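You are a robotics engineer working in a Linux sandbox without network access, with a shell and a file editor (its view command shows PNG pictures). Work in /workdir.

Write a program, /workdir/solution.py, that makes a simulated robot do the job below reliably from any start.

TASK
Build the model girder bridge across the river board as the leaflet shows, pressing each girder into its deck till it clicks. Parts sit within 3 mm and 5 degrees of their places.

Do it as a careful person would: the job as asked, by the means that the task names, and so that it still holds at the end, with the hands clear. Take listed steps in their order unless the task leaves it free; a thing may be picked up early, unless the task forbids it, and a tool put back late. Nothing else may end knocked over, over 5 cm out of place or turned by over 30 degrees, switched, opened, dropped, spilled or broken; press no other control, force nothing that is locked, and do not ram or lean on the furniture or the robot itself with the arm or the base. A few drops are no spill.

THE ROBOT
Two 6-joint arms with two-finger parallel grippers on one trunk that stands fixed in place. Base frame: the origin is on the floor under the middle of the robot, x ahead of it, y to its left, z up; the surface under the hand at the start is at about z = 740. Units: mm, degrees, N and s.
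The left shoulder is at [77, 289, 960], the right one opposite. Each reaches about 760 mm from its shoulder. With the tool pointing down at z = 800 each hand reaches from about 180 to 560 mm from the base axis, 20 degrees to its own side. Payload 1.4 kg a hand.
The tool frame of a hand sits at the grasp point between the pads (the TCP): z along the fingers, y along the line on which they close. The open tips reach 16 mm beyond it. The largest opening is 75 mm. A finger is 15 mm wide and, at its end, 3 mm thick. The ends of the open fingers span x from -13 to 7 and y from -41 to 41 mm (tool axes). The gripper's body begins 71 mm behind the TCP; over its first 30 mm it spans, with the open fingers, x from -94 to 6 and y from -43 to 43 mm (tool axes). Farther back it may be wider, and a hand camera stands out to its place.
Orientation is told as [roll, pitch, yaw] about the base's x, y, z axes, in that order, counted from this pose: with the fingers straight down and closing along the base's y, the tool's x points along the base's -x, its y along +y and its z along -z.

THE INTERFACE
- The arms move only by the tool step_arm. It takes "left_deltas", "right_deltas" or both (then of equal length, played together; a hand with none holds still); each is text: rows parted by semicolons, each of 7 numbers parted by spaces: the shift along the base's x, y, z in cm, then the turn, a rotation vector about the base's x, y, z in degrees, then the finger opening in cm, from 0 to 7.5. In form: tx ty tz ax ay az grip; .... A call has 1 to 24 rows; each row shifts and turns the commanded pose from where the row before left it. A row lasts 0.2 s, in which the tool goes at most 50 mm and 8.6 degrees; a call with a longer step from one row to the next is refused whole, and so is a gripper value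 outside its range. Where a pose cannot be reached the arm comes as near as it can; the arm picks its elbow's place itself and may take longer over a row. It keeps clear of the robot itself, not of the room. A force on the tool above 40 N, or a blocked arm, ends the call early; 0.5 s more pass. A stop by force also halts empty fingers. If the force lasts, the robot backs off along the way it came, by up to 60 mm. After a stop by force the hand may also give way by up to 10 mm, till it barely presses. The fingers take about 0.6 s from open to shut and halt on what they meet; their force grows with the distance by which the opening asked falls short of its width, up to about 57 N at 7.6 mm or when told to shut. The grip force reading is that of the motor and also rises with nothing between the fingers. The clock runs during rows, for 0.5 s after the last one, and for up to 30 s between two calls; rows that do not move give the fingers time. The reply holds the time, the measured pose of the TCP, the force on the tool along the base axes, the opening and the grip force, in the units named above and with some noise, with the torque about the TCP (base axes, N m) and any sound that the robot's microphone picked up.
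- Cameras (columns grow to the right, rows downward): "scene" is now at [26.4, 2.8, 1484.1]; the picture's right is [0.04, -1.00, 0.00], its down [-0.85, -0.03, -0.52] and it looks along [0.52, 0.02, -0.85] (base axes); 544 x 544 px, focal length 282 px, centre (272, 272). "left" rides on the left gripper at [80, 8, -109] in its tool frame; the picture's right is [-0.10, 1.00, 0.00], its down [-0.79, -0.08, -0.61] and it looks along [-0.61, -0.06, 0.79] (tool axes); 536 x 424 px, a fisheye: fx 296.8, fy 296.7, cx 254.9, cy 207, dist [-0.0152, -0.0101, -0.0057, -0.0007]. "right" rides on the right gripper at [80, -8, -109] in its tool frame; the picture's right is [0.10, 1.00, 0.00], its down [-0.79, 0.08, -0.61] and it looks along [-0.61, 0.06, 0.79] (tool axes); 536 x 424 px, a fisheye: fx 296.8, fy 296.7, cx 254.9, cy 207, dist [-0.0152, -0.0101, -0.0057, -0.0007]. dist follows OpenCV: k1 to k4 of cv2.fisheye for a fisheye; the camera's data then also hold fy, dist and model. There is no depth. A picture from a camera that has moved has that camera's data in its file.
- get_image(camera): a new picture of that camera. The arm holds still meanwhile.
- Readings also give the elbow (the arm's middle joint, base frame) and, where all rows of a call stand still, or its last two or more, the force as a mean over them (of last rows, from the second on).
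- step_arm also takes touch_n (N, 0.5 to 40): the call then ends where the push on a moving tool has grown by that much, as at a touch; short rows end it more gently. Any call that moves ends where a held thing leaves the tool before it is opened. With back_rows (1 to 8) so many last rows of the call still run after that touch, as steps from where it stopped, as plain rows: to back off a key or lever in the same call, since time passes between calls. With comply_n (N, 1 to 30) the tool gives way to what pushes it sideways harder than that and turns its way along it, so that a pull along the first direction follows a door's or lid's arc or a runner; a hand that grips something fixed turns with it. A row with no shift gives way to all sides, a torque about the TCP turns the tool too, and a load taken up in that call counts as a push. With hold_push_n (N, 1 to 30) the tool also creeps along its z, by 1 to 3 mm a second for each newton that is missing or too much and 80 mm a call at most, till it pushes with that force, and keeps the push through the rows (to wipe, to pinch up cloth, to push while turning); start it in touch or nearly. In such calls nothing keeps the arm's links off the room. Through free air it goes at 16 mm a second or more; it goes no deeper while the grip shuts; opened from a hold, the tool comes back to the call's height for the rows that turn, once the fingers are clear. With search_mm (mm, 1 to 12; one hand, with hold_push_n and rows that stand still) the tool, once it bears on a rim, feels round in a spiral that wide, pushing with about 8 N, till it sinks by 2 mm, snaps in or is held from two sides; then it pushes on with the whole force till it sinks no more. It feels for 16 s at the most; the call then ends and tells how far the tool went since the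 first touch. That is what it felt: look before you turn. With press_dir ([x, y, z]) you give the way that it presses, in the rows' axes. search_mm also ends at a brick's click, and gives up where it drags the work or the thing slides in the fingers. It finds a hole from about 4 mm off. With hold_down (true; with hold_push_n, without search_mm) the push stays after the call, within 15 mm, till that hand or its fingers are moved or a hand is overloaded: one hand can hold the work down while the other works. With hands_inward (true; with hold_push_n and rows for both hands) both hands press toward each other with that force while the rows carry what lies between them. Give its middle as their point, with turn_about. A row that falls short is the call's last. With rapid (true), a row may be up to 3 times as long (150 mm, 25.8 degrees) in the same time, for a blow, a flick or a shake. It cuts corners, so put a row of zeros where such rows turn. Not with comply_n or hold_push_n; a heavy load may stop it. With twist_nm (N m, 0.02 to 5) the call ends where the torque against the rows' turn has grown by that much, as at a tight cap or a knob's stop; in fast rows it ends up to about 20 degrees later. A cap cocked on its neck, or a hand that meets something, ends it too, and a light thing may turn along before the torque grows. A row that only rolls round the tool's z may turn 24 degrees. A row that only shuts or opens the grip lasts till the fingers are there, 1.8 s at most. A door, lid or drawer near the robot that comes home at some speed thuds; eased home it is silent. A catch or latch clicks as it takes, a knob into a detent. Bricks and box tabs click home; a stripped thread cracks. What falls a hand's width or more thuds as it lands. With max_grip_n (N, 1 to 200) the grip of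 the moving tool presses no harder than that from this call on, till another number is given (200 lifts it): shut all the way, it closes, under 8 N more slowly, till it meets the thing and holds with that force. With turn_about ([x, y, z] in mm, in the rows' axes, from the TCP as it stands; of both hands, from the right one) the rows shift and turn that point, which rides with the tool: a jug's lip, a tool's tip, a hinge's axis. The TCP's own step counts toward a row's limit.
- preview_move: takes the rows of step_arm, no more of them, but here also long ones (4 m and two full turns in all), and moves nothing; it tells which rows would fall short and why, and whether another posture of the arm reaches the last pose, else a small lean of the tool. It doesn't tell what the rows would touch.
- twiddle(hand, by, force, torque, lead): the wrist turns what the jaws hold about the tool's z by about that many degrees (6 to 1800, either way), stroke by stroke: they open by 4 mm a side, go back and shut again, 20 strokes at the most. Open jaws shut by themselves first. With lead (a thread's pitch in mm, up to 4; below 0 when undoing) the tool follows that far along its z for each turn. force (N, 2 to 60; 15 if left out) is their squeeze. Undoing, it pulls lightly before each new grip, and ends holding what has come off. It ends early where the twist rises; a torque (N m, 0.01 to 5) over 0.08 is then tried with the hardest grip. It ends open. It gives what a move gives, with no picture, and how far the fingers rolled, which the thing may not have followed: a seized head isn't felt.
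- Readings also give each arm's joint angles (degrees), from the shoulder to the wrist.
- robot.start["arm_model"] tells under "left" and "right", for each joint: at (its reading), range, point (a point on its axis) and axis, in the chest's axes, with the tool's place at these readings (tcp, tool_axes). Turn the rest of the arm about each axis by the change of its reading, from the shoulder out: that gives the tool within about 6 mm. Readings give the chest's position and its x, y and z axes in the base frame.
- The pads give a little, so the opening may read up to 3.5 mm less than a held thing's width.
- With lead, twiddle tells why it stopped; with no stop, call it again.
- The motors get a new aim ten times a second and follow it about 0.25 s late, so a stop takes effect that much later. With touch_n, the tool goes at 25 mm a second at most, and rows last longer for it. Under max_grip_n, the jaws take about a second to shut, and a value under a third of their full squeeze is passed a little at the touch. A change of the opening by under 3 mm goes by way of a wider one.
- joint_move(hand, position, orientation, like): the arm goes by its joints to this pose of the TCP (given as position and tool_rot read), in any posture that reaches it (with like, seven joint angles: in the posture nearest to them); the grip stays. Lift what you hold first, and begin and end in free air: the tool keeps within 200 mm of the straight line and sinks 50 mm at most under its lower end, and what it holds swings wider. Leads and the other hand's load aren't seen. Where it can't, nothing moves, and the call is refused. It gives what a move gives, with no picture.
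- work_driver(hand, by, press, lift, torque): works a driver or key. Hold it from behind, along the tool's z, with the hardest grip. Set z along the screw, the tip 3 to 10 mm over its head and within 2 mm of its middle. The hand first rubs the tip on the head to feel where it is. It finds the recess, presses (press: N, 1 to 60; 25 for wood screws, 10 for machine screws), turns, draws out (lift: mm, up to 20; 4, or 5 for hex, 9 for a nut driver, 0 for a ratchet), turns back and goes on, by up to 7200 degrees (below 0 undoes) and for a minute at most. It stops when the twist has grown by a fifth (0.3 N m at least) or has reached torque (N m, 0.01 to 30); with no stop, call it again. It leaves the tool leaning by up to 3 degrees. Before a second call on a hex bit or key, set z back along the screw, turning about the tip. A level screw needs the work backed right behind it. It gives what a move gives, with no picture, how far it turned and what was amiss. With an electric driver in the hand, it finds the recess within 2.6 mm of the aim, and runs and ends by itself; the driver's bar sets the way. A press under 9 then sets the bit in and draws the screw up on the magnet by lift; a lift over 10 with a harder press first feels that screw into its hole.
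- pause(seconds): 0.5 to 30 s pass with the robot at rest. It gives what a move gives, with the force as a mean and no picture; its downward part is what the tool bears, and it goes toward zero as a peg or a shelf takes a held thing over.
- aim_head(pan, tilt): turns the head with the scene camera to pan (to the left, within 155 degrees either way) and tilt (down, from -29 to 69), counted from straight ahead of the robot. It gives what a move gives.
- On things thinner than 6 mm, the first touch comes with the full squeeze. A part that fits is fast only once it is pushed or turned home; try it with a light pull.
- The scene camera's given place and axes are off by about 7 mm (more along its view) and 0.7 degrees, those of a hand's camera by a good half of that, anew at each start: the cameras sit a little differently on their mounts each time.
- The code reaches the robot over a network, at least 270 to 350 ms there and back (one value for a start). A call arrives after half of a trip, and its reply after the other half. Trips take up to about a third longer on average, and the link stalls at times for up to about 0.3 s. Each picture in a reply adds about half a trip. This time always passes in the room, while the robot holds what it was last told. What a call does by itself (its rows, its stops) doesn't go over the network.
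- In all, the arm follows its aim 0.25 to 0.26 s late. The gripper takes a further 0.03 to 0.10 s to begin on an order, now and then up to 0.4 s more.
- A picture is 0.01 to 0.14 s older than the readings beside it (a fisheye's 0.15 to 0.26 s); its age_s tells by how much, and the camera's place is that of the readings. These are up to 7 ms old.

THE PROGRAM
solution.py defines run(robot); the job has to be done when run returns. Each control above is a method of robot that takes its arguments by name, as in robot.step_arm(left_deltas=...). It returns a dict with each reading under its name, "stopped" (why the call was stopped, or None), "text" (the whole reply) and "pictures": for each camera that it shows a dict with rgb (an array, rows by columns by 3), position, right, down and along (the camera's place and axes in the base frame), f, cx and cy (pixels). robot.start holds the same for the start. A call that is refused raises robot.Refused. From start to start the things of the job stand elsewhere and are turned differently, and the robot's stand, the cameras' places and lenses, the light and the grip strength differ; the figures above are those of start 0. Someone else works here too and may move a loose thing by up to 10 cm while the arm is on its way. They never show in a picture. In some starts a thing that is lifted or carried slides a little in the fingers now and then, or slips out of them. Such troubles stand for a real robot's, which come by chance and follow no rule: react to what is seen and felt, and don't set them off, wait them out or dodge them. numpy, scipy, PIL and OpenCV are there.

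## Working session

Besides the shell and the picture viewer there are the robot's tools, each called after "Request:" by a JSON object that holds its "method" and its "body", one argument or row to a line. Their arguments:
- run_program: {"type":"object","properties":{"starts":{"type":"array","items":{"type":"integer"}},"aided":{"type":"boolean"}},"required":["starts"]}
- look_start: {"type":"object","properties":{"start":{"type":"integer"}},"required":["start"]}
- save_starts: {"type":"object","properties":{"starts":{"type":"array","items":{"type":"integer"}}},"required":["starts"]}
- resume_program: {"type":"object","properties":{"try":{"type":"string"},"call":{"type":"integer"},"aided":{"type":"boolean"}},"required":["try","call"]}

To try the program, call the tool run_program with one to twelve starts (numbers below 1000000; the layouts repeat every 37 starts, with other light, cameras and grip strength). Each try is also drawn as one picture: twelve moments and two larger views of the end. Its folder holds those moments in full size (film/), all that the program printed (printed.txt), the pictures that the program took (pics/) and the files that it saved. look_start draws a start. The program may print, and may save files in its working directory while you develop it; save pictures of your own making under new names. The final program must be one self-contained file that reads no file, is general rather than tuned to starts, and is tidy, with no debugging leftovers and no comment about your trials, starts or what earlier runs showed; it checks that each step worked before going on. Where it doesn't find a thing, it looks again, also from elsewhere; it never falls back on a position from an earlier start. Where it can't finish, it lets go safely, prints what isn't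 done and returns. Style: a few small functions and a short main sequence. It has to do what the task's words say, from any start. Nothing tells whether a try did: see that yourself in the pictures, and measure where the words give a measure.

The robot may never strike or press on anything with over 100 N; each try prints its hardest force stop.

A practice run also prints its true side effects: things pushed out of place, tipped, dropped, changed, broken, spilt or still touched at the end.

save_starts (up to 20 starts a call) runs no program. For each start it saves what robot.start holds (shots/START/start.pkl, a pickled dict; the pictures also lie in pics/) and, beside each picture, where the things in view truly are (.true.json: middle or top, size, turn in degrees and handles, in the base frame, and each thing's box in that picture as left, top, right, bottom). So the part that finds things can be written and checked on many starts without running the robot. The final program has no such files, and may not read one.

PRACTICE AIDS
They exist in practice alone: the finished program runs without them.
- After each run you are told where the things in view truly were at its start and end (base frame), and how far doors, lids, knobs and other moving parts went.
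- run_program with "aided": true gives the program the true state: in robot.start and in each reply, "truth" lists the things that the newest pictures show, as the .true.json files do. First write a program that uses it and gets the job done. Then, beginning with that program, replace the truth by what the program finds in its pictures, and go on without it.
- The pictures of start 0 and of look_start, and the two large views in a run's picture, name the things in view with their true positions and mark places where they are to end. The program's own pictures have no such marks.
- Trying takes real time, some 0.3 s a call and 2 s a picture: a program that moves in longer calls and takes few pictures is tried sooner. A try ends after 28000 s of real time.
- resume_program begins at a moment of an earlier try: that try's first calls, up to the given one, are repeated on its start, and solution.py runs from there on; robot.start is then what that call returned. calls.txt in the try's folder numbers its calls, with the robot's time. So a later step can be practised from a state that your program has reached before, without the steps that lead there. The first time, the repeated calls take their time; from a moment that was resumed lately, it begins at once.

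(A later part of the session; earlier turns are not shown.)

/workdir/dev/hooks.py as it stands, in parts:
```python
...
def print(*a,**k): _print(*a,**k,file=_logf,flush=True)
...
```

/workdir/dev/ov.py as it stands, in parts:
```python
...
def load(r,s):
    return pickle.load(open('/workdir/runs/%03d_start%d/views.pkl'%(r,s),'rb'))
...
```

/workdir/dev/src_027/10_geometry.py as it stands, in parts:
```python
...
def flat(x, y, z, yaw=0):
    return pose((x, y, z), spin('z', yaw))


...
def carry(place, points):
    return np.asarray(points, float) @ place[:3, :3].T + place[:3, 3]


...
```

View /workdir/v/a.png

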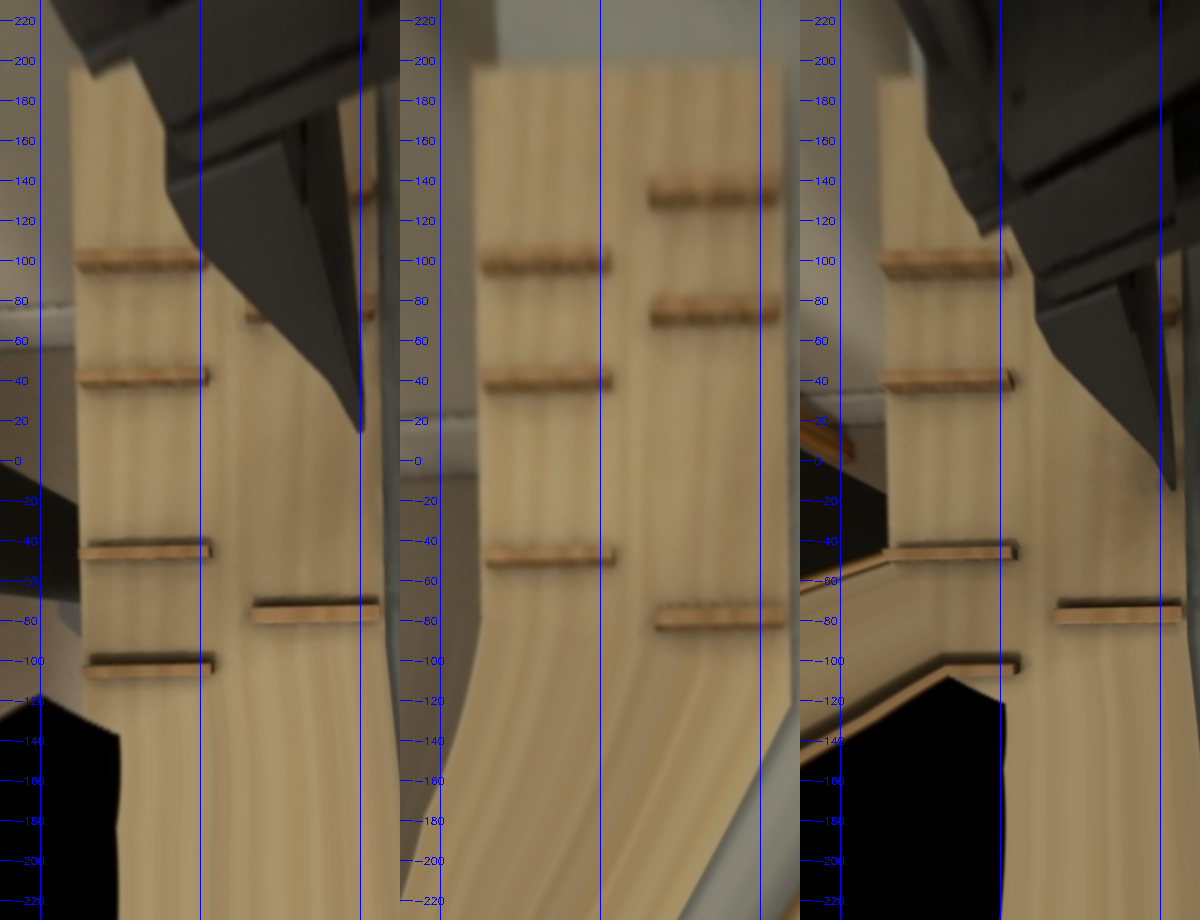

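```bash
cd /workdir; grep -n '#6[5-9][0-9] \|#7[0-9][0-9] \|dragged\|Trying' runs/027_start9/log.txt | cut -c1-150 | awk 'NR%3==0 || /dragged|Trying/' | head -50; cd dev; python - <<'E'
from ov import *
for v in load(27,9):
    T=[t for t in v['truth'] if t['name']=='deck board']; R=[t for t in v['truth'] if t['name']=='river board']
    if T and R and (v['no']<110 and v['no']%3==0 or v['no'] in(682,744,778,796)): print(v['no'],T[0]['centre'],T[0]['yaw'],R[0]['centre'],R[0]['yaw'],[P[:3,3] for k,P in v.get('bodies',[]) if k=='river board'])
E
```

```text
51:   dragged river board goal 543 [545.1 -77.8 740.1] yaw -0.9 calls 42 [0.3 0.1 0 6.3 2 0.7] [7.6 -1.3 -0.2] [516 -77.4 777.2]
59:   dragged river board goal 556 [558 -80.5 740.1] yaw -1.8 calls 14 [-0.1 -0.4 -0.7 -6.4 -2 0.4] [-8.4 -4.5 -6] [530 -79.7 776.7]
441:   dragged rack goal 470 [467.1 -453.2 740.5] yaw -10.4 calls 14 [0 0.3 -0.3 0.4 -0.1 -0.4] [4.3 -1.1 -4.1] [442.9 -446.7 768.3]
444:   dragged rack goal 483 [481.6 -453.4 740.5] yaw -10.4 calls 4 [0 0.4 -0.3 0 0.4 0.2] [-5 1.8 -1.8] [457.1 -446.6 768.3]
583:  #651 deck ok 0.45/30 0.45/29 d[0 0 0 0 0 0] err[13.5 1.2 -0.3 0.5]
591:  #660 rack ok 0.82/95 0.82/95 0.82/95 d[-1.1 -0.4 -0.7 0 0.2 -0.1] err[17.3 -0.1 0.7 0.7]
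596:  #668 rack ok 0.82/87 0.82/87 0.82/87 d[0.1 0.1 0 0 0 0.3] err[17.8 1 -0.2 1.2]
599:  #674 rack ok 0.82/86 0.82/86 0.82/86 d[-0.2 0 0 0 0 0.2] err[16.5 1.4 -0.2 0.5]
601:   dragged rack goal 545 [543.1 -456.9 740.5] yaw -9.5 calls 12 [0.2 -0.2 0.4 -0.4 -0.4 0.7] [-5.4 1 -0.1] [518.6 -452.5 768.1]
604:  #682 river board ok 0.55/116 0.55/115 0.55/114 0.03/-615 0.04/-240 0.03/-283 0.03/-577 0.04/-555 0.08/-409 d[-0.1 -0.8 0.4 -0.1 0.2 0] err[14.4 
610:  #689 river board ok 0.58/96 0.58/97 0.58/96 d[-0.4 0.3 0.4 -0.1 0 0] err[15.3 1.5 0.2 0.8]
613:  #695 river board ok 0.59/90 0.59/91 0.59/92 d[0 0.1 0.2 0 0 0] err[16.4 2.2 0.2 0.7]
616:  #701 river board ok 0.59/90 0.59/91 0.59/91 d[-0.1 0 0.1 0 0 0] err[16.6 1.7 0.2 0.7]
619:  #707 river board ok 0.48/64 0.49/67 0.50/69 d[0.4 0.3 -0.9 0 0.1 -0.1] err[19.2 3.2 0.2 0.6]
622:  #713 river board ok 0.49/69 0.49/68 0.50/70 d[0 0 0.2 0 0 0] err[19.4 2.3 0.2 0.7]
625:  #719 river board ok 0.50/70 0.50/70 0.51/71 d[0 0 0.2 0 0 0] err[18.2 2.5 0.2 0.7]
628:  #725 river board ok 0.51/73 0.51/73 0.51/74 d[0 -0.3 0 0 0 -0.1] err[18.7 2.2 0.2 0.7]
631:  #731 river board ok 0.51/74 0.51/74 0.51/75 d[0 0.1 0.1 0 0 0.1] err[18.4 2.3 0.2 0.8]
634:   dragged river board goal 630 [599.7 -78.8 739.5] yaw -1.3 calls 48 [-0.4 0 -0.6 -11.3 -5.3 -3] [-18.5 -2.8 3.1] [510.9 -79.3 768.2]
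635:Trying again: the river board does not slide.
639:  #744 river board ok 0.53/174 0.53/175 0.53/174 0.22/-378 0.53/174 0.09/-644 0.53/175 0.08/-670 0.22/-435 d[0 0 0 0 0 0] err[16.3 2.1 0.7 0.8]
647:  #751 river board ok 0.55/84 0.56/86 0.56/86 d[-0.4 -0.3 0 -0.1 0.1 0] err[15.9 2.1 0.9 1]
651:  #758 river board ok 0.55/79 0.56/80 0.56/81 d[0 0.3 0.2 0 0 -0.1] err[18.1 1.9 1.1 0.8]
654:  #764 river board ok 0.57/85 0.58/86 0.57/85 d[-0.1 -0.1 0 0 0 -0.1] err[19.7 1.8 1.1 0.5]
657:  #770 river board ok 0.54/83 0.54/83 0.54/84 d[0.1 -0.2 0.7 0 -0.1 0] err[19.8 2.1 1.2 0.6]
660:  #776 river board ok 0.54/86 0.54/87 0.56/92 d[-0.1 -0.3 0.3 0 -0.1 0] err[19.8 1.5 1.2 0.6]
662:   dragged river board goal 630 [636.3 -79.5 740.6] yaw -1.6 calls 26 [-0.4 -0.4 -0.2 -8.9 -3.6 -2.6] [-2.4 6 2.6] [546.7 -79.1 768.1]
664:  #784 river board ok 0.57/647 0.57/649 0.57/651 d[-3.4 0.7 -0.5 0.1 0.5 0.1] err[17.5 1.3 1.5 0.4]
667:  #784 footing ok 0.55/21 0.54/21 d[0 0 0 0 0 0] err[16.6 0.3 1.8 0.3]
670:  #784 deck NO 0.26/-7 0.24/-10 d[0 0 0 0 0 0] err
673:  #784 girder ok 0.67/76 0.68/79 d[0 0 0 0 0 0] err[15.5 1.3 0.5 0.4]
676:  #784 bracing ok 0.58/16 0.58/16 d[-0.1 0 0 0 0 0] err[17.3 -0.1 0.3 0]
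682:  #793 river board ok 0.58/640 0.58/640 0.58/639 d[-3 0.1 -0.6 0 0.3 0.4] err[16.5 2.3 1.5 0.7]
9 [435.0, -70.0, 746.0] -90.0 [647.0, -81.0, 755.0] -93.0 [array([666.1, -81. , 740. ])]
12 [435.0, -70.0, 746.0] -90.0 [647.0, -81.0, 755.0] -93.0 [array([664.9, -80.8, 740. ])]
15 [435.0, -70.0, 746.0] -90.0 [647.0, -81.0, 755.0] -93.0 [array([664.8, -80.3, 740. ])]
18 [435.0, -70.0, 746.0] -90.0 [647.0, -81.0, 755.0] -93.0 [array([664.6, -80.3, 740. ])]
51 [435.0, -70.0, 746.0] -90.0 [631.0, -82.0, 755.0] -92.0 [array([644. , -77.4, 740.1])]
57 [435.0, -70.0, 746.0] -90.0 [611.0, -82.0, 755.0] -92.0 [array([624.3, -77.7, 740.1])]
63 [433.0, -70.0, 746.0] -91.0 [592.0, -82.0, 755.0] -92.0 [array([604.3, -78. , 740.1])]
69 [417.0, -69.0, 746.0] -91.0 [572.0, -83.0, 755.0] -91.0 [array([585.1, -77.8, 740.1])]
75 [398.0, -69.0, 746.0] -91.0 [553.0, -82.0, 755.0] -91.0 [array([565.1, -78. , 740.1])]
81 [381.0, -69.0, 746.0] -91.0 [536.0, -83.0, 755.0] -91.0 [array([548.3, -78.1, 740.1])]
87 [378.0, -69.0, 746.0] -91.0 [533.0, -83.0, 755.0] -91.0 [array([545.1, -77.8, 740.1])]
93 [378.0, -69.0, 746.0] -91.0 [532.0, -83.0, 755.0] -91.0 [array([547.1, -82. , 740.1])]
99 [378.0, -69.0, 746.0] -91.0 [534.0, -82.0, 755.0] -91.0 [array([549.3, -82. , 740.1])]
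682 [378.0, -68.0, 746.0] -92.0 [543.0, -81.0, 755.0] -92.0 [array([557.4, -78.8, 739.5])]
744 [378.0, -68.0, 746.0] -92.0 [582.0, -81.0, 755.0] -92.0 [array([598.5, -78.8, 740. ])]
778 [378.0, -68.0, 746.0] -92.0 [618.0, -81.0, 755.0] -92.0 [array([636.3, -79.5, 740.6])]
796 [378.0, -68.0, 746.0] -92.0 [618.0, -81.0, 755.0] -92.0 [array([634.5, -78.5, 740.8])]
```

```bash
cd /workdir; sed -n 600,770p runs/027_start17/log.txt | cut -c1-170
```

```text
   miss 687 [0 0.5 0.4 0 0.3 0.1] [-3.8 -0.1 -1.5]
== install bracing [0 0 75] call 687 t 1242.5 cpu 240
  take bracing left 186 7.4 [0 25 11] [0 -0.8 0.6] [0 -0.6 -0.8]
  swing right 690 at [270 -440 975] miss [0.2 -1.1 -1.2 -0.1 0.2 -0.5] q [-34 3 11 72 -3 0]
  swing left 693 at [336.9 121.8 808.4] miss [-1 -0.3 0.2 -0.6 0.9 0.1] q [-9 28 44 12 -39 -96]
  #694 bracing ok 0.71/119 0.71/119 0.71/119 0.71/119 0.71/119 0.19/-106 0.71/118 0.71/119 0.71/119 d[0.1 1.2 0.3 0.4 0.3 0.5] err[-2.8 4 -0.6 0.7]
  move left 695 calls 1 miss [-0.6 -0.2 0.1 0.1 -0.3 -0.4] F [-0.3 -0.3 2.8] q3 44
  #696 bracing ok 0.70/153 0.70/145 0.70/146 d[-0.9 -1.3 0.1 -0.1 0 -0.2] err[-2.8 3.9 -0.6 0.7]
  move left 698 calls 2 miss [0.2 0.4 0.1 0.1 0 -0.1] F [-1.6 0.6 1.8] q3 44
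  #699 bracing ok 0.68/148 0.69/149 0.69/149 d[0.6 0.8 0 0.1 0.1 0.1] err[-2.8 4 -0.6 0.7]
  move left 700 calls 1 miss [-0.8 0.5 0.1 0 0 -0.1] F [-1.7 0.8 0.7] q3 44
  #703 bracing ok 0.71/167 0.70/158 0.70/158 d[1.2 0.9 -0.2 -0.2 -0.4 -0.1] err[-3 4.1 -0.1 0.7]
  swing left 705 at [552.4 118.1 939.8] miss [-1.2 -2.1 1.2 -0.6 0.2 -0.1] q [-6 59 -50 77 -38 -93]
  swing right 708 at [458.3 59.4 996.7] miss [-0.2 1.1 -1 0.2 -0.1 0.2] q [47 25 -10 24 -20 16]
  #709 river board ok 0.59/160 0.59/158 0.59/159 0.59/160 0.07/-416 0.08/-387 0.29/-215 0.59/159 0.09/-303 d[-0.3 -0.5 0.4 0 0 0.2] err[-2 6.8 0.8 0.2]
  #709 bracing ok 0.62/51 0.62/50 0.62/51 d[0 -0.7 -1.2 0.2 0.5 0] err[-4 6.3 0.7 1]
  #711 river board ok 0.57/281 0.58/283 0.58/282 d[0.3 -0.2 0.2 0 -0.1 0] err[-2 6.9 0.8 0.2]
  #712 river board ok 0.46/124 0.46/121 0.45/114 d[-0.1 -2 0.9 -0.3 0 0.2] err[-2.1 6.8 0.8 0.4]
  #711 deck ok 0.35/11 0.35/11 d[0 0 0 0 0 0] err[-3.5 8.5 1.2 0.1]
  #712 deck ok 0.39/24 0.39/25 d[-0.1 0 0.3 0 0 0] err[-3.6 8.5 1.2 0.1]
  #711 bracing ok 0.64/50 0.63/48 0.63/48 d[0 0.3 -0.6 -0.1 0.1 0] err[-3.6 6.1 0.5 0.8]
  #712 bracing ok 0.48/55 0.48/55 0.48/56 d[0 -0.1 0.2 0 0 0] err[-3.6 6.1 0.6 0.8]
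   miss 712 [-1.3 1 12.9 0.2 0.8 -0.3] [8.9 0.4 -0.2]
  move left 713 calls 1 miss [0.6 -0.2 -0.6 0.2 -0.1 0.4] F [6.9 -0.6 0.3] q3 -43
  move left 714 calls 1 miss [-0.1 0.3 -2.2 0.2 0.3 0] F [3.3 0.1 0.3] q3 -41
  move left 715 calls 1 miss [0 0.9 -1.7 0.2 0.3 0] F [-3.7 1.4 -0.7] q3 -41
  #717 river board ok 0.57/261 0.57/261 0.57/261 d[0.2 0 0.1 0 0 0] err[-2 6.8 0.8 0.3]
  #717 deck ok 0.34/10 0.34/10 d[0 0 0 0 0 0] err[-3.5 8.4 1.2 0]
  #717 bracing ok 0.24/-5 0.65/45 0.65/45 d[0.6 1.5 4.7 0.4 0 0.1] err[-3.5 6.5 0.6 0.2]
   miss 717 [1.8 -0.7 8.9 -1.1 -0.1 0.2] [2.7 -0.5 4]
   settle 0 False [-1.1 0.4]
  #720 river board ok 0.59/296 0.59/296 0.59/296 d[0.1 0 0 0 0 0] err[-2 6.7 0.8 0.3]
  #721 river board ok 0.44/113 0.44/114 0.44/112 d[-0.4 -1.5 0.2 -0.2 0 -0.2] err[-1.9 6.6 0.8 0.3]
  #720 deck ok 0.35/13 0.36/13 d[0 0 0 0 0 0] err[-3.4 8.2 1.3 0]
  #721 deck ok 0.38/21 0.39/22 d[0 0 0.2 0 0 0] err[-3.4 8.2 1.3 0]
  #720 bracing ok 0.65/60 0.65/60 0.66/61 d[0 0 -1.2 0 0 0.1] err[-3.5 6.2 0.3 0.3]
  #721 bracing ok 0.49/62 0.51/65 0.50/63 d[0 -0.4 0.8 0 0 0] err[-3.4 6.1 0.4 0.3]
   miss 721 [-0.3 1.2 14.6 -0.2 0.8 0.3] [-2.4 0.9 -2.1]
  move left 722 calls 1 miss [0.7 -0.9 1.1 -0.3 -0.2 0] F [7.1 0.4 -0.2] q3 -41
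  move left 723 calls 1 miss [0.6 -0.3 1.2 -0.2 0.2 0] F [-3.6 0.1 -0.9] q3 -39
  move left 724 calls 1 miss [-0.9 -0.5 -2.8 -0.2 0.5 -0.1] F [-5.9 0 -1] q3 -40
  #726 river board ok 0.57/258 0.57/258 0.57/257 d[0.1 -0.1 0.1 0 0 0] err[-1.9 6.5 0.8 0.3]
  #726 deck ok 0.35/11 0.34/10 d[0 0 0 0 0 0] err[-3.4 8.1 1.3 0]
  #726 bracing ok 0.62/28 0.63/28 0.63/28 d[0.3 0.2 0.4 0.1 0 0.1] err[-3.1 6.4 0.9 -0.1]
   miss 726 [-0.8 -2.5 2.1 -1.4 -0.1 -0.1] [5.5 1.7 3.2]
   settle 1 True [-0.2 1.5]
  #731 river board ok 0.57/290 0.57/293 0.57/292 d[0.2 -0.2 0.1 0 0 0] err[-1.8 6.4 0.8 0.3]
  #731 deck ok 0.33/8 0.34/8 d[0 0 0 0 0 0] err[-3.3 9 1.3 0]
  #731 bracing ok 0.65/37 0.65/37 0.65/36 d[0.2 0.1 -0.1 0.1 0 0.1] err[-4.4 5.8 1.2 0.7]
   miss 731 [-1.2 -3 1.4 -0.2 0 -0.3] [-6.2 -0.6 -0.3]
Trying again: the bracing does not sit right.
   TRUTH [([334.0, -93.0, 757.0], -92.0, 0), ([554.0, 81.0, 896.0], -92.0, 0)]
  swing right 737 at [270 -440 975] miss [0.8 0.5 0.7 0.1 0.1 0.2] q [-34 3 11 72 -3 0]
  swing left 739 at [511.9 63.2 962.4] miss [3.4 1 4.6 0 -0.6 -0.9] q [-35 40 -31 56 32 -48]
  #740 river board ok 0.62/548 0.62/546 0.62/547 d[-0.2 0.1 1.2 0 -0.1 0] err[-1.9 6.4 0.8 0.3]
  #740 bracing ok 0.67/29 0.67/29 0.67/28 0.33/-5 0.30/-9 0.24/-11 0.35/-3 0.31/-4 0.31/-3 d[0.6 0.3 -0.4 0.1 -0.1 0] err[-3.9 6.1 0.9 0.6]
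   TRUTH [([334.0, -93.0, 757.0], -92.0, 0), ([554.0, 81.0, 896.0], -92.0, 0)]
== install bracing [0 0 75] call 740 t 1341.5 cpu 258
  take bracing right 44 4.7 [0 -25 11] [0 0.8 0.6] [0 0.6 -0.8]
  swing left 742 at [270 440 975] miss [1.2 -0.2 -3.4 -0.5 -0.1 0] q [32 6 9 74 1 0]
  swing right 744 at [330.3 -149.6 809.2] miss [0.5 0.3 1.6 0.6 0 0.1] q [3 24 49 12 37 94]
  #745 bracing ok 0.73/126 0.73/125 0.73/125 0.73/126 0.73/126 0.14/-119 0.15/-121 0.73/125 0.73/125 d[-1.6 2 -0.1 0.2 -0.1 0.2] err[-2.5 4.5 -0.8 0.8]
  move right 746 calls 1 miss [0.6 -1.4 -0.8 0.1 0.1 0] F [0.4 -1 2.4] q3 51
  #747 bracing ok 0.70/146 0.70/146 0.70/146 d[-0.2 0.5 -0.1 0 0 0.1] err[-2.5 4.6 -0.9 0.8]
  move right 748 calls 1 miss [1 -0.3 -0.1 -0.2 0.1 -0.2] F [-0.1 -1.2 1.8] q3 51
  #749 bracing ok 0.68/144 0.68/144 0.68/144 d[-0.5 0.4 0 0.1 0 0.1] err[-2.5 4.6 -0.9 0.8]
  move right 750 calls 1 miss [-1.3 0.2 0 -0.1 0.1 0.1] F [-2.2 0.1 1.9] q3 50
  #753 bracing ok 0.69/158 0.69/158 0.68/157 d[1.6 0.1 0.1 0.3 -0.1 0.4] err[-1.8 3.8 -1.2 0.3]
  swing right 755 at [548.7 -126.2 940.3] miss [-0.8 -0.9 0.1 0 0.3 0.1] q [5 50 -33 66 37 97]
  swing left 758 at [453.9 -62.8 997.8] miss [-0.8 -0.9 1.3 0.1 -0.2 0.9] q [-47 27 -12 26 16 -12]
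  #759 river board ok 0.57/151 0.57/151 0.57/150 0.57/150 0.28/-247 0.24/-265 0.20/-343 0.39/-35 0.19/-146 d[0 -1.4 0.1 -0.2 0 0.1] err[-2 6.3 0.8 0.3]
  #759 bracing ok 0.61/52 0.61/52 0.61/52 d[0 0.7 -0.7 -0.3 0.8 0] err[-2 5.8 0.4 0]
  #761 river board ok 0.55/286 0.54/285 0.55/287 d[0.1 0.1 0 0 0 0] err[-2 6.2 0.8 0.3]
  #762 river board ok 0.33/21 0.33/20 0.33/24 d[0.4 -0.4 -0.9 -0.1 0 -0.1] err[-2 6.2 0.8 0.2]
  #761 deck ok 0.41/29 0.40/28 d[0 0 0 0 0 0] err[-1.6 5.6 0.7 0]
  #762 deck NO 0.28/-4 0.28/-4 d[0 0 0 0 0 0] err
  #761 bracing ok 0.57/41 0.58/43 0.58/44 d[0 0.2 -0.8 -0.1 0 0] err[-2 5.6 0.1 0.3]
  #762 bracing ok 0.43/39 0.43/42 0.43/42 d[0 0 0.2 0.1 0 0] err[-2 5.6 0.2 0.3]
   miss 762 [-1.9 0.1 16.9 -0.2 0.7 0.3] [1.7 -0.1 0.2]
  move right 763 calls 1 miss [0.4 0.1 1.4 0.2 -0.1 -0.2] F [0.2 0.1 -0.7] q3 -29
  move right 764 calls 1 miss [-0.1 0.1 1.1 -0.2 0.2 -0.2] F [6.2 0.1 -0.4] q3 -28
  move right 765 calls 1 miss [-0.3 -0.1 -0.6 -0.3 0.3 -0.2] F [4.1 -0.2 0.5] q3 -28
  #767 river board ok 0.51/225 0.51/227 0.51/227 d[0.2 0.2 0.1 0 0 0] err[-1.9 6.3 0.8 0.3]
  #767 deck ok 0.37/19 0.36/17 d[0 0 0 0 0 0] err[-1.5 5.7 0.7 0]
  #767 bracing ok 0.52/16 0.54/17 0.53/17 d[0.2 -0.7 0.3 -0.1 0 -0.1] err[-2.4 6.7 -0.1 0.8]
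   miss 767 [-0.2 1.1 1.7 0.7 -0.3 -0.2] [5.7 -0.5 2.9]
   settle 0 True [0.1 -0.6]
  #772 river board ok 0.53/267 0.53/270 0.53/272 d[0.2 0.3 -0.1 0 0 -0.1] err[-1.8 6.5 0.8 0.2]
  #772 deck ok 0.41/30 0.41/30 d[0 0 0 0 0 0] err[-1.6 5.9 0.8 0.9]
  #772 bracing ok 0.61/30 0.62/31 0.61/31 d[0.1 -0.1 -0.1 -0.1 0 -0.1] err[-2.3 5.6 0.8 0.4]
   miss 772 [-1.1 0.8 1.5 0.3 0 -0.5] [-1.6 -0.3 -1.8]
== install bracing [0 0 75] call 772 t 1401.0 cpu 269
  take bracing left 119 4.4 [0 0 11] [0 -0.5 0.9] [0 -0.9 -0.5]
  swing right 774 at [270 -440 975] miss [0.7 -2.4 -2.2 -0.4 -0.4 0.1] q [-34 4 11 73 -3 1]
  swing left 777 at [551.3 136.1 934.7] miss [0.2 0.7 0 -0.9 -0.3 0.1] q [-1 62 -41 71 -59 -85]
  #778 bracing NO 0.40/-15 0.40/-15 0.40/-15 0.00/-6 0.48/1 0.00/-6 0.51/2 0.00/-6 0.00/-6 d[0 0 0 0 0 0] err
  #778 bracing ok 0.40/16 0.40/16 0.40/16 d[0.7 1.2 1.7 0.1 -0.2 0.5] err[-3.9 6.1 0.9 1]
  move left 780 calls 2 miss [-0.6 -0.2 0.5 0 0 -0.4] F [7.2 1.9 -1.1] q3 -33
  #781 bracing ok 0.38/12 0.38/12 0.38/11 d[-0.4 -2.5 1.4 -0.1 -0.3 -0.3] err[-4 5.8 0.9 1]
  move left 784 calls 3 miss [1.2 0.3 0.7 0.2 -0.4 0] F [4.1 0.6 -1.4] q3 -30
  #785 bracing ok 0.39/10 0.39/11 0.39/12 d[0 0.1 -0.2 0 -0.1 0] err[-4 5.9 0.9 1]
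  move left 788 calls 3 miss [-0.9 -0.4 -0.5 -0.1 0.3 -0.1] F [-1.2 -0.4 -0.4] q3 -30
  #791 bracing ok 0.37/15 0.37/15 0.37/16 d[1 0.4 -0.2 -0.2 -0.2 0.2] err[-3.8 6.3 1.8 0.3]
  swing left 793 at [551.1 95.3 939.3] miss [0.5 1.7 -4.1 0 0 0.1] q [-6 58 -36 61 -59 -95]
  swing right 796 at [455.8 55.2 1002.7] miss [0.2 1.3 0.4 0.4 0.2 -0.2] q [47 24 -9 25 -20 15]
  #797 river board ok 0.57/130 0.57/131 0.57/130 0.57/131 0.57/132 0.22/-240 0.21/-185 0.39/-29 0.57/131 d[0.3 0.5 -0.1 0.1 0 0.1] err[-1.8 6.5 0.8 0.2]
  #797 bracing ok 0.66/48 0.66/48 0.66/48 d[-0.1 -0.5 0.3 0.3 0.1 -0.1] err[-3.1 6.5 1.2 0.8]
  #799 river board ok 0.54/227 0.54/227 0.55/228 d[0.3 0.1 0.1 0 0 0] err[-1.8 6.5 0.8 0.3]
  #800 river board ok 0.43/133 0.43/132 0.44/134 d[1 0.4 -0.6 0 0 0.2] err[-1.7 6.6 0.8 0.3]
  #799 deck ok 0.31/2 0.31/1 d[0 0 0 0 0 0] err[-3.3 9.1 1.3 0]
  #800 deck ok 0.33/5 0.33/4 d[0 0.1 0.1 0 0 0] err[-3.3 9.1 1.3 0.1]
  #799 bracing ok 0.60/43 0.61/45 0.61/45 d[0 -0.6 -0.6 0 0 0] err[-3.3 7.1 0.4 0.7]
  #800 bracing ok 0.37/17 0.37/16 0.37/16 d[0 0 0 -0.1 0 0] err[-3.3 7.1 0.4 0.7]
   miss 800 [-0.1 -0.7 17.6 0.2 0 -0.3] [1.3 0.4 1.5]
  move left 801 calls 1 miss [-0.5 -0.3 0.8 -0.1 0.2 0.2] F [-0.8 -0.6 0.9] q3 -33
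  move left 802 calls 1 miss [0.4 -0.4 2.2 0.2 0.1 -0.2] F [6.8 0.4 -1.3] q3 -31
  move left 803 calls 1 miss [0 -0.3 -0.3 0.2 0.2 -0.2] F [-1.3 -1.9 -1.7] q3 -31
  #805 river board ok 0.54/206 0.54/208 0.55/212 d[0.2 0.1 0.4 0 -0.1 -0.1] err[-1.8 6.7 0.8 0.2]
  #805 deck ok 0.31/2 0.31/2 d[0 0 0 0 0 0] err[-3.2 8.3 1.3 0.9]
  #805 bracing ok 0.60/21 0.61/22 0.61/21 d[-0.1 -0.6 0.1 0.1 0 -0.1] err[-3.3 6.1 0.7 0.7]
   miss 805 [-0.2 -1 2.9 -0.9 0.6 -0.3] [-2.6 -0.3 2]
   settle 0 False [0.1 0.6]
  #808 river board ok 0.54/229 0.55/229 0.55/231 d[-0.1 -0.1 0.1 0 0 -0.1] err[-1.9 6.8 0.8 0.1]
  #809 river board ok 0.44/134 0.44/139 0.44/139 d[0.2 -0.7 0.9 -0.1 -0.1 0.1] err[-1.9 6.7 0.8 0.3]
  #808 deck ok 0.31/3 0.32/3 d[0.1 0 0 0 0 0] err[-3.4 8.4 1.3 0.9]
  #809 deck ok 0.30/0 0.33/4 d[-0.1 0.9 0.1 0 0 0] err[-3.4 9.2 1.4 0.9]
  #808 bracing ok 0.62/41 0.62/40 0.62/40 d[0 -0.3 0 0 0 0] err[-3.1 6.2 0.7 0.8]
  #809 bracing ok 0.37/17 0.37/17 0.37/17 d[0 0.1 0 -0.1 0 0] err[-3.1 6.3 0.6 0.8]
   miss 809 [-0.9 0.5 13.8 -0.4 0.4 -0.1] [-1.3 -1.1 -1]
  move left 810 calls 1 miss [-0.3 0 -0.7 0.1 0 -0.2] F [6.4 1.4 -1] q3 -32
  move left 811 calls 1 miss [-0.3 0.2 -2.8 -0.2 0.1 -0.1] F [-0.7 -0.8 1.2] q3 -33
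  move left 812 calls 1 miss [-0.1 -0.6 -1.3 -0.2 -0.1 -0.2] F [-0.2 0.3 1.6] q3 -32
  #814 river board ok 0.54/216 0.54/216 0.54/215 d[0.1 -0.2 0.1 0 0 -0.1] err[-1.9 6.7 0.8 0.2]
  #814 deck ok 0.30/0 0.31/2 d[0 -0.1 0 0 0 0] err[-3.3 8.8 1.4 0.9]
  #814 bracing ok 0.48/19 0.63/37 0.62/36 d[0.3 1.9 2.2 2.4 -0.1 0] err[-4.6 5.7 1.2 0.7]
   miss 814 [0.6 -0.8 8.4 -0.2 0 -0.1] [-6.6 0.6 5.1]
   settle 1 False [-0.3 0.8]
  #817 river board ok 0.54/221 0.54/221 0.54/222 d[-0.1 -0.3 0 0 0 -0.1] err[-2 6.7 0.8 0.1]
  #818 river board ok 0.45/146 0.44/140 0.44/141 d[0.3 -1.5 1 -0.2 -0.2 -0.1] err[-2 6.6 0.8 0.1]
  #817 deck ok 0.31/2 0.32/4 d[0.1 0 0 0 0 0] err[-3.1 8.7 1.4 0.7]
  #818 deck ok 0.36/9 0.36/9 d[0 0.1 0.1 0 0 0] err[-3.1 8.7 1.4 0.7]
  #817 bracing ok 0.61/36 0.63/38 0.62/38 d[0 -0.5 -2.5 0.3 0 0] err[-4.1 6.2 1.2 0.8]
  #818 bracing ok 0.36/14 0.36/14 0.36/15 d[0 -0.5 0.1 0 0 0] err[-4.1 5.9 1.3 0.8]
   miss 818 [0.9 -0.5 9.4 0.7 0.1 0.1] [1.8 1.3 -2.1]
  move left 819 calls 1 miss [-0.8 -0.4 0.3 -0.6 -0.2 -0.3] F [6.7 1.2 -2] q3 -32
  move left 820 calls 1 miss [1 -0.7 -1.2 -0.2 0 0] F [2.3 0.9 -0.5] q3 -32
  move left 821 calls 1 miss [0.5 0 -2 -0.1 0.3 0.1] F [0.1 0.1 1.2] q3 -32
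  #823 river board ok 0.52/191 0.52/191 0.52/191 d[0 -0.1 0.1 0 0 0] err[-2 6.6 0.8 0]
  #823 deck NO 0.30/0 0.30/-1 d[0 0 0 0 0 0] err
  #823 bracing ok 0.60/22 0.61/23 0.62/23 d[0.2 -0.9 0.8 0 -0.2 -0.1] err[-3.2 6.2 0.6 0.4]
   miss 823 [-0.2 -1.4 1.7 -1 -0.5 -0.3] [0.6 0.7 3.5]
   settle 2 True [-0.1 1.3]
  #828 river board ok 0.56/254 0.56/254 0.56/254 d[0 0 0 0 0 0] err[-2.1 6.7 0.8 0]
  #828 deck ok 0.31/3 0.32/5 d[0 0 0 0 0 0] err[-3.1 8.7 1.4 0.6]
  #828 bracing ok 0.66/40 0.66/40 0.66/40 d[0 0 0 0.1 0 0.1] err[-4.1 5.5 1.3 0.1]
   miss 828 [-1 -3 1.4 -0.3 0 -0.5] [-6.3 -1.8 0.7]
Trying again: the bracing does not sit right.
   TRUTH [([550.0, -102.0, 896.0], -92.0, 0), ([554.0, 82.0, 896.0], -92.0, 0)]
  swing right 834 at [270 -440 975] miss [-0.5 0.2 1.8 0.5 -0.1 0.2] q [-34 3 12 72 -3 1]
  swing left 837 at [517.3 84.1 969.1] miss [1.4 -0.8 4.2 0.4 -0.5 -0.2] q [-27 38 -31 53 9 -14]
  #838 river board ok 0.58/595 0.58/593 0.58/592 d[-0.7 -0.5 0.5 0 0 -0.1] err[-2.2 6.7 0.8 0.1]
  #838 bracing ok 0.64/36 0.64/36 0.63/36 0.29/-14 0.31/-12 0.34/-9 0.43/0 0.35/-8 0.20/-20 d[0.1 0.5 -0.3 0.2 -0.3 0.3] err[-4 6 1 0.4]
   TRUTH [([550.0, -102.0, 896.0], -92.0, 0), ([554.0, 82.0, 896.0], -92.0, 0)]
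== install bracing [0 0 75] call 838 t 1515.3 cpu 289
  swing left 840 at [270 440 975] miss [0.6 1 -1.3 -0.6 0.1 0.3] q [32 5 10 74 1 0]
  swing right 842 at [448 -97.1 905.4] miss [2 1 0 -0.2 -0.1 0] q [29 7 36 -6 -3 1]
  #843 river board ok 0.57/589 0.57/591 0.57/588 d[-0.3 1.3 -0.7 0 -0.1 0.1] err[-2.2 6.8 0.8 0]
  #843 abutment ok 0.66/28 0.67/27 d[0 0 0 0 0 0] err[-1.3 5.7 -0.3 0.4]
  #843 abutment ok 0.58/17 0.59/17 d[0 0 0 0 0 0] err[-2.9 6.4 0.9 0.3]
  #843 footing ok 0.57/16 0.61/19 d[-0.1 0.1 0 0 0 0] err[-2.4 6.3 0.7 1]
  #843 pier ok 0.62/16 0.65/17 d[0 0.1 0 0 0 0] err[-2.2 5.5 1.1 0.8]
```

```bash
cd /workdir/dev; cat > rel.py <<'E'
from ov import *
for r in map(int,sys.argv[1:]):
  for d in sorted(glob.glob('/workdir/runs/%03d_start*'%r)):
    s=int(d.split('start')[1]); V=load(r,s)
    best=max(V[-4:],key=lambda v:len(v['truth'])); T=best['truth']
    R=[t for t in T if t['name']=='river board'][0]; P=inv(flat(*R['centre'][:2],740,(R['yaw']+180)%180-90))
    out=[]
    for n in 'stone abutment','pointed pier footing','stone pier','bridge deck','lattice girder','top bracing':
        out.append(' '.join('%.0f,%.0f,%.0f'%tuple(c) for c in sorted((carry(P,t['centre']) for t in T if t['name']==n),key=lambda c:(c[1]>0,c[0]))))
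    print(s,*out,sep=' | ')
E
python rel.py 27 26; tail -30 ../runs/027_start17/calls.txt | cut -c1-100 | tail -3; ls ../runs/027_start17 | grep -v '^o'
```

```text
1 | -2,-181,53 -0,181,53 | -1,-1,34 | -1,-1,62 | -1,-92,83 -1,91,83 | -26,-92,119 22,-92,119 -25,91,119 22,91,119 | -2,-91,156 -1,90,156
17 | -1,-182,53 1,183,53 | -0,0,34 | -0,1,62 | -0,-92,83 0,93,83 | -24,-91,119 23,-92,119 -23,94,119 24,92,119 | -0,-91,156 0,93,156
24 | 1,-182,53 -2,181,53 | -0,0,34 | -1,-0,62 | -0,-92,83 -2,92,83 | -23,-91,119 23,-92,119 -26,92,119 21,91,119 | -1,-91,156 -2,91,156
26 | -1,-181,53 1,181,53 | 0,0,34 | -1,-1,62 | -2,-92,83 -0,91,83 | -25,-92,119 22,-92,119 -23,91,119 23,91,119 | -2,-91,156 -0,90,156
3 | 0,-182,53 -0,182,53 | 0,0,34 | 1,0,62 | -0,-93,83 0,91,83 | -23,-92,119 24,-93,119 -24,92,119 23,91,119 | -0,-92,156 0,92,156
5 | -1,-181,53 1,183,53 | 0,-0,34 | 1,1,62 | 1,-91,83 1,93,83 | -22,-90,119 25,-91,119 -23,94,119 24,93,119 | 1,-90,156 0,94,156
8 | 1,-181,53 1,182,53 | 1,-0,34 | 1,1,62 | 1,-91,83 1,93,83 | -23,-91,119 24,-91,119 -22,93,119 25,93,119 | 1,-91,156 1,92,156
9 | 0,-181,53 -0,182,53 | -0,1,34 | -1,1,62 | -1,-91,83 -0,92,83 | -24,-91,119 23,-91,119 -24,92,119 23,92,119 | -1,-90,156 -1,92,156
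10 | -1,-182,53 1,181,53 | 0,0,34 | -1,-0,62 | -1,-91,83 -1,92,83 | -25,-91,119 22,-92,119 -24,92,119 23,91,119 | -1,-91,156 -1,91,156
26 | 2,-182,53 -0,182,53 | 1,-0,34 | 1,-0,62 | 2,-92,83 -1,92,112 | -114,-348,47 -66,-364,47 -19,-381,47 28,-396,47 | -219,-77,17 -217,74,17
31 | -0,-182,53 1,182,53 | 0,0,34 | 0,0,62 | -0,-91,83 0,91,83 | -24,-91,119 23,-91,119 -23,91,119 23,91,119 | -0,-91,156 0,91,156
9 | 0,-183,53 1,182,53 | 0,-1,34 | 1,-1,62 | 0,-93,117 -119,114,20 | -44,-362,47 5,-369,47 54,-377,47 103,-385,47 | -204,-70,17 -205,81,17
854 1551.9 s get_image
855 1554.0 s preview_move
856 1558.6 s step_arm
calls.txt
film
film.png
log.txt
pics
printed.txt
solution.py
start.pkl
steps.pkl
views.pkl
```

```bash
cd /workdir; sed -n 185,240p runs/027_start8/log.txt | cut -c1-190; echo ....; sed -n 580,600p runs/027_start8/log.txt | cut -c1-170
```

```text
   miss 229 [0.4 -0.6 -0.2 0.1 -0.2 -0.1] [0.5 0.9 -1.9]
== install pier [0 0 40] call 229 t 403.8 cpu 97
  take pier left 32 2.5 [-18 0 25] [-0.9 0.1 -0.4] [0.4 0 -0.9]
  swing left 231 at [327.6 426.3 817.3] miss [1.5 -2.6 -3.4 0 0.1 -0.5] q [31 4 50 13 -16 30]
  #232 pier ok 0.80/44 0.80/44 0.81/45 0.81/45 0.33/-17 0.20/-36 0.22/-26 0.19/-20 0.81/45 0.21/-37 0.15/-44 0.19/-39 0.17/-30 0.20/-32 0.21/-31 d[0.5 0.2 0.3 0.3 -1 -0.2] err[7.4 1.9 -1.9 -
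  move left 233 calls 1 miss [-0.1 -0.1 -1.6 -0.1 0.1 0.4] F [0.4 -0.5 1.5] q3 51
  #234 pier ok 0.80/57 0.80/57 0.80/57 d[0.6 -0.2 0.1 0.1 -0.3 0] err[7.4 1.9 -1.9 -1.2]
  move left 235 calls 1 miss [0.1 1.4 0.5 0.2 0.2 0.2] F [-1.9 -1 1.4] q3 51
  #236 pier ok 0.77/52 0.77/53 0.77/52 d[0.4 -0.3 -0.1 0 -0.1 -0.1] err[7.5 1.9 -2 -1.2]
  move left 237 calls 1 miss [0.1 0.9 0.2 -0.1 0 -0.1] F [-1.2 0.5 0.3] q3 51
  #240 pier ok 0.21/-6 0.26/-3 0.41/10 d[-9.2 1.7 -2.8 0.3 -7.9 0.5] err[6.1 1.4 15.5 -1.2]
  swing left 242 at [550.6 68.2 845.6] miss [11.2 -5.2 1.5 0.4 -0.2 0.2] q [-23 69 -63 72 1 -29]
  #243 river board ok 0.76/507 0.76/507 0.76/506 0.76/507 0.76/505 0.76/507 0.76/507 0.76/507 0.07/-480 d[0.1 -0.7 1.5 -0.1 0 0] err[3.3 -0.8 0.6 -0.6]
  #243 pier ok 0.32/2 0.32/1 0.33/2 d[-0.1 0.2 0.4 0.3 -0.3 0.2] err[6.1 -1.2 16.7 -0.5]
  #245 river board ok 0.76/720 0.76/722 0.76/722 d[0.1 1.6 -1.6 0.1 0.1 0.2] err[3.4 -0.7 0.6 -0.5]
  #245 pier NO 0.25/-5 0.31/1 0.34/3 d[0 0 0 0 0 0] err
Trying again: the pier is not where it was.
   TRUTH [([541.0, 74.0, 811.0], 93.0, 16)]
   TRUTH [([537.0, 76.0, 821.0], 93.0, 16)]
== install pier [0 0 40] call 247 t 443.5 cpu 108
  swing left 249 at [551 68.2 845.3] miss [11.8 -5.5 0.7 0 0.6 -0.2] q [-23 68 -60 70 1 -29]
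  #250 river board ok 0.76/506 0.76/508 0.76/508 0.15/-284 0.76/508 0.18/-302 0.21/-243 0.11/-322 0.76/507 d[0.1 0.7 1.8 -0.1 0 0.1] err[3.3 -0.6 0.6 -0.5]
  #250 pier ok 0.27/-2 0.32/2 0.34/4 d[0.4 0 -1.2 0.2 -2.2 0] err[3.5 -1.2 14.7 -0.4]
  #252 river board ok 0.76/718 0.76/720 0.76/721 d[0.2 -0.2 -1.3 -0.1 0.1 0] err[3.5 -0.6 0.6 -0.5]
  #252 pier NO 0.28/-2 0.30/0 0.35/4 d[0 0 0 0 0 0] err
Trying again: the pier is not where it was.
   TRUTH [([541.0, 76.0, 810.0], 93.0, 15)]
   TRUTH [([530.0, 81.0, 823.0], 93.0, 16)]
== install pier [0 0 40] call 254 t 458.4 cpu 116
  swing left 256 at [552 68.4 846.8] miss [23.4 -11.4 3.3 -0.2 -0.4 -0.1] q [-23 68 -60 72 -1 -29]
  #257 river board ok 0.77/515 0.77/516 0.77/515 0.77/516 0.41/-52 0.08/-536 0.09/-558 0.13/-408 0.07/-471 d[-0.5 0.4 2 -0.1 0 0.1] err[3.4 -0.5 0.6 -0.5]
  #257 pier ok 0.28/-1 0.34/2 0.32/1 d[0.5 0 0.8 0.1 -1.7 0] err[3.6 -0.8 14.9 -0.5]
  #259 river board ok 0.76/724 0.76/726 0.76/725 d[-0.7 -1 -2.4 0.1 0.1 -0.1] err[3.4 -0.6 0.6 -0.6]
  #259 pier ok 0.32/2 0.33/2 0.32/2 d[0.1 0 0.1 0.1 -0.2 0] err[4.3 -0.7 14.7 -0.5]
   miss 259 [-15.3 9.5 23.2 -0.7 -2 0.1] [-5.9 2.6 10.2]
  move left 260 calls 1 miss [20.9 -10.4 -2 0.8 0.8 -0.2] F [-0.8 2.5 20.7] q3 -61
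  move left 261 calls 1 miss [25.9 -12.6 1.8 -0.3 -0.4 0.1] F [-0.4 3.9 26.1] q3 -61
  move left 262 calls 1 miss [27.3 -13.1 3.3 -0.6 -1.2 0.2] F [-1.3 3.7 29.3] q3 -62
Trying again: the pier slipped out of the fingers.
   TRUTH [([533.0, 86.0, 806.0], 91.0, 22)]
  swing left 268 at [492 98.5 874] miss [2.9 0.7 -1.6 0.3 -0.6 -0.3] q [-22 30 3 27 -12 11]
  #269 river board ok 0.76/435 0.75/433 0.75/433 d[1.5 -0.6 0.8 -0.3 -0.1 0.1] err[3.5 -0.5 0.6 -0.6]
  #269 pier ok 0.24/-28 0.33/-15 0.35/-11 0.10/-25 0.31/-13 0.49/3 0.10/-28 0.11/-23 0.17/-29 0.71/28 0.67/13 0.33/-12 0.50/2 0.17/-15 0.57/6 d[15.4 12.8 0.7 -90.5 -9 6.1] err[3.7 -0.9 -0.6 
   TRUTH [([529.0, 121.0, 777.0], 97.0, 88)]
== install pier [0 0 40] call 269 t 487.7 cpu 127
  take pier left 437 27.7 [0 -8.7 48.5] [-0.1 0.9 -0.5] [0 -0.5 -0.9]
  swing left 271 at [527 175.1 835.7] miss [-4.4 0.2 -2.2 0.6 0 -0.1] q [-9 47 -18 51 -32 69]
  #272 pier NO 0.44/0 0.46/1 0.49/4 0.14/-26 0.14/-28 0.10/-33 0.16/-30 0.13/-36 0.26/-17 0.34/-12 0.28/-16 0.30/-21 0.34/-13 0.39/-5 0.21/-23 d[0 0 0 0 0 0] err
  #272 pier ok 0.44/8 0.46/10 0.49/12 d[-1.7 -0.6 1 -1.1 0.1 0.1] err[3.8 -1 -0.6 -1]
  move left 276 calls 4 miss [0.9 0.4 0.3 0.2 -0.1 -0.2] F [5.4 -0.4 -2.1] q3 -13
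  #277 pier ok 0.42/5 0.42/5 0.42/5 d[-0.4 -1.7 1.5 -0.5 0 -0.1] err[3.7 -1.1 -0.6 -1]
  move left 279 calls 2 miss [-0.1 -0.1 0.8 0 0 0] F [-4.9 0.3 0.6] q3 -13
  #280 pier NO 0.31/-2 0.32/-2 0.31/-2 d[0 0 0 0 0 0] err
  move left 281 calls 1 miss [-0.9 0.7 -0.1 0 0.2 -0.1] F [-4.2 0.2 0.7] q3 -13
  #284 pier ok 0.44/10 0.44/10 0.44/10 d[-0.2 -1.4 -0.2 -0.4 0.1 -0.3] err[4.2 -1.1 0.5 -13.3]
  swing left 286 at [530.1 -30.4 836.9] miss [-0.3 -0.3 -3.5 1 -1.2 0.2] q [-51 73 -43 49 53 98]
....
  #655 bracing ok 0.66/38 0.66/39 0.66/39 d[-0.2 -0.1 0.1 0 0 0] err[3.3 0.6 0.5 -1.5]
   miss 655 [0.3 0.4 1 -0.4 -0.2 -0.2] [-6.3 -2.5 -1.6]
== install bracing [0 0 75] call 655 t 1220.3 cpu 240
  take bracing left 173 19.0 [0 25 11] [0 0.9 -0.5] [0 -0.5 -0.9]
  swing right 658 at [270 -440 975] miss [0.7 1 -3.3 0.4 0.4 0.7] q [-33 5 9 74 -3 2]
  swing left 661 at [342 57.4 812.7] miss [2.6 0.5 -1.5 -0.3 -0.6 -0.4] q [-35 21 31 18 -28 46]
  #662 bracing ok 0.55/33 0.55/33 0.55/34 0.55/33 0.55/33 0.17/-82 0.16/-91 0.20/-71 0.55/34 d[-0.7 -1.2 -0.5 -0.1 0.1 -0.1] err[1 0.6 -0.9 -1]
  move left 663 calls 1 miss [-1.4 0 -0.1 0.2 0.3 0.4] F [-2.1 1.2 0.8] q3 31
  #664 bracing ok 0.52/53 0.52/53 0.52/53 d[0.2 -0.7 -0.4 -0.1 0 0] err[1.2 0.5 -1.1 -1]
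  move left 665 calls 1 miss [-0.7 0.6 0 -0.1 0.2 0.2] F [-3.6 3.2 1] q3 30
  #666 bracing ok 0.49/39 0.49/40 0.49/40 d[0 0.2 -0.2 0 0 0] err[1.2 0.5 -1.1 -1]
  move left 667 calls 1 miss [-0.8 -0.2 0.3 -0.1 -0.1 0] F [-2.5 1.4 1] q3 30
Trying again: the fingers missed the bracing.
   TRUTH [([342.0, 1.0, 757.0], -88.0, 0), ([551.0, 161.0, 896.0], -86.0, 0)]
  swing left 673 at [325 43.3 862.4] miss [-0.9 -1.4 -1.2 0.6 0 0.3] q [-41 17 21 33 -16 30]
  #674 river board ok 0.63/361 0.63/359 0.63/359 d[-1 -2.1 -2.1 -0.2 0.2 -0.2] err[3.2 0.4 0.6 -0.5]
  #674 bracing ok 0.61/61 0.61/61 0.61/58 0.61/61 0.61/62 0.16/-96 0.21/-77 0.15/-86 0.60/53 d[-0.3 0.4 0.9 0.2 -0.1 0.2] err[0.9 0.8 -0.3 -0.8]
   TRUTH [([342.0, 1.0, 757.0], -88.0, 0), ([551.0, 161.0, 896.0], -86.0, 0)]
== install bracing [0 0 75] call 674 t 1258.8 cpu 245
  take bracing left 173 21.9 [0 25 11] [0 0.9 -0.5] [0 -0.5 -0.9]
  swing left 676 at [341.7 57.2 813.2] miss [3.6 0.3 -0.7 -0.2 -0.1 -0.4] q [-35 20 32 17 -27 45]
```

```bash
cd /workdir; grep -n -B7 -A4 'finds no way' runs/027_start17/log.txt | cut -c1-190
```

```text
226-  take abutment right 39 38.2 [-22 0 42] [0.9 -0.5 0.2] [0.1 -0.1 -1]
227-   TEXT 282 ['right hand would fall short: row 18, 19, 20, 21, 22, 23, 24 (row 18: the arm would meet the other arm; short by 12.0 mm and 10.0 degrees; no clear posture reaches the last 
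228-   TEXT 283 ['right hand would fall short: row 19, 20, 21, 22, 23, 24 (row 19: the arm would meet the other arm; short by 10.0 mm and 5.0 degrees; no clear posture reaches the last pose 
229-   TEXT 284 ['right hand would fall short: row 20, 21, 22, 23, 24 (row 20: the arm would meet the other arm; short by 3.0 mm and 1.0 degrees; no clear posture reaches the last pose from 
230-   TEXT 285 ['right hand would fall short: row 18, 19, 20, 21, 22, 23, 24 (row 18: the arm would meet the other arm; short by 10.0 mm and 6.0 degrees; no clear posture reaches the last p
231-   TEXT 286 ['right hand would fall short: row 23, 24 (row 23: the arm would meet the other arm; short by 8.0 mm and 1.0 degrees; no clear posture reaches the last pose from here; it doe
232-   TEXT 287 ['right hand would fall short: row 23, 24 (row 23: the arm would meet the other arm; short by 7.0 mm and 1.0 degrees; no clear posture reaches the last pose from here; it doe
233:Trying again: the right arm finds no way.
234-   TRUTH [([405.0, -7.0, 884.0], 60.0, 1), ([548.0, -193.0, 793.0], -91.0, 0)]
235-   TRUTH [([405.0, -7.0, 906.0], 60.0, 1), ([548.0, -193.0, 793.0], -91.0, 0)]
236-== install abutment [0 182.6 20] call 292 t 513.6 cpu 115
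237-  swing right 294 at [270 -440 975] miss [-0.8 -0.5 -0.7 0.1 0.1 0.4] q [-34 4 10 73 -3 1]
```

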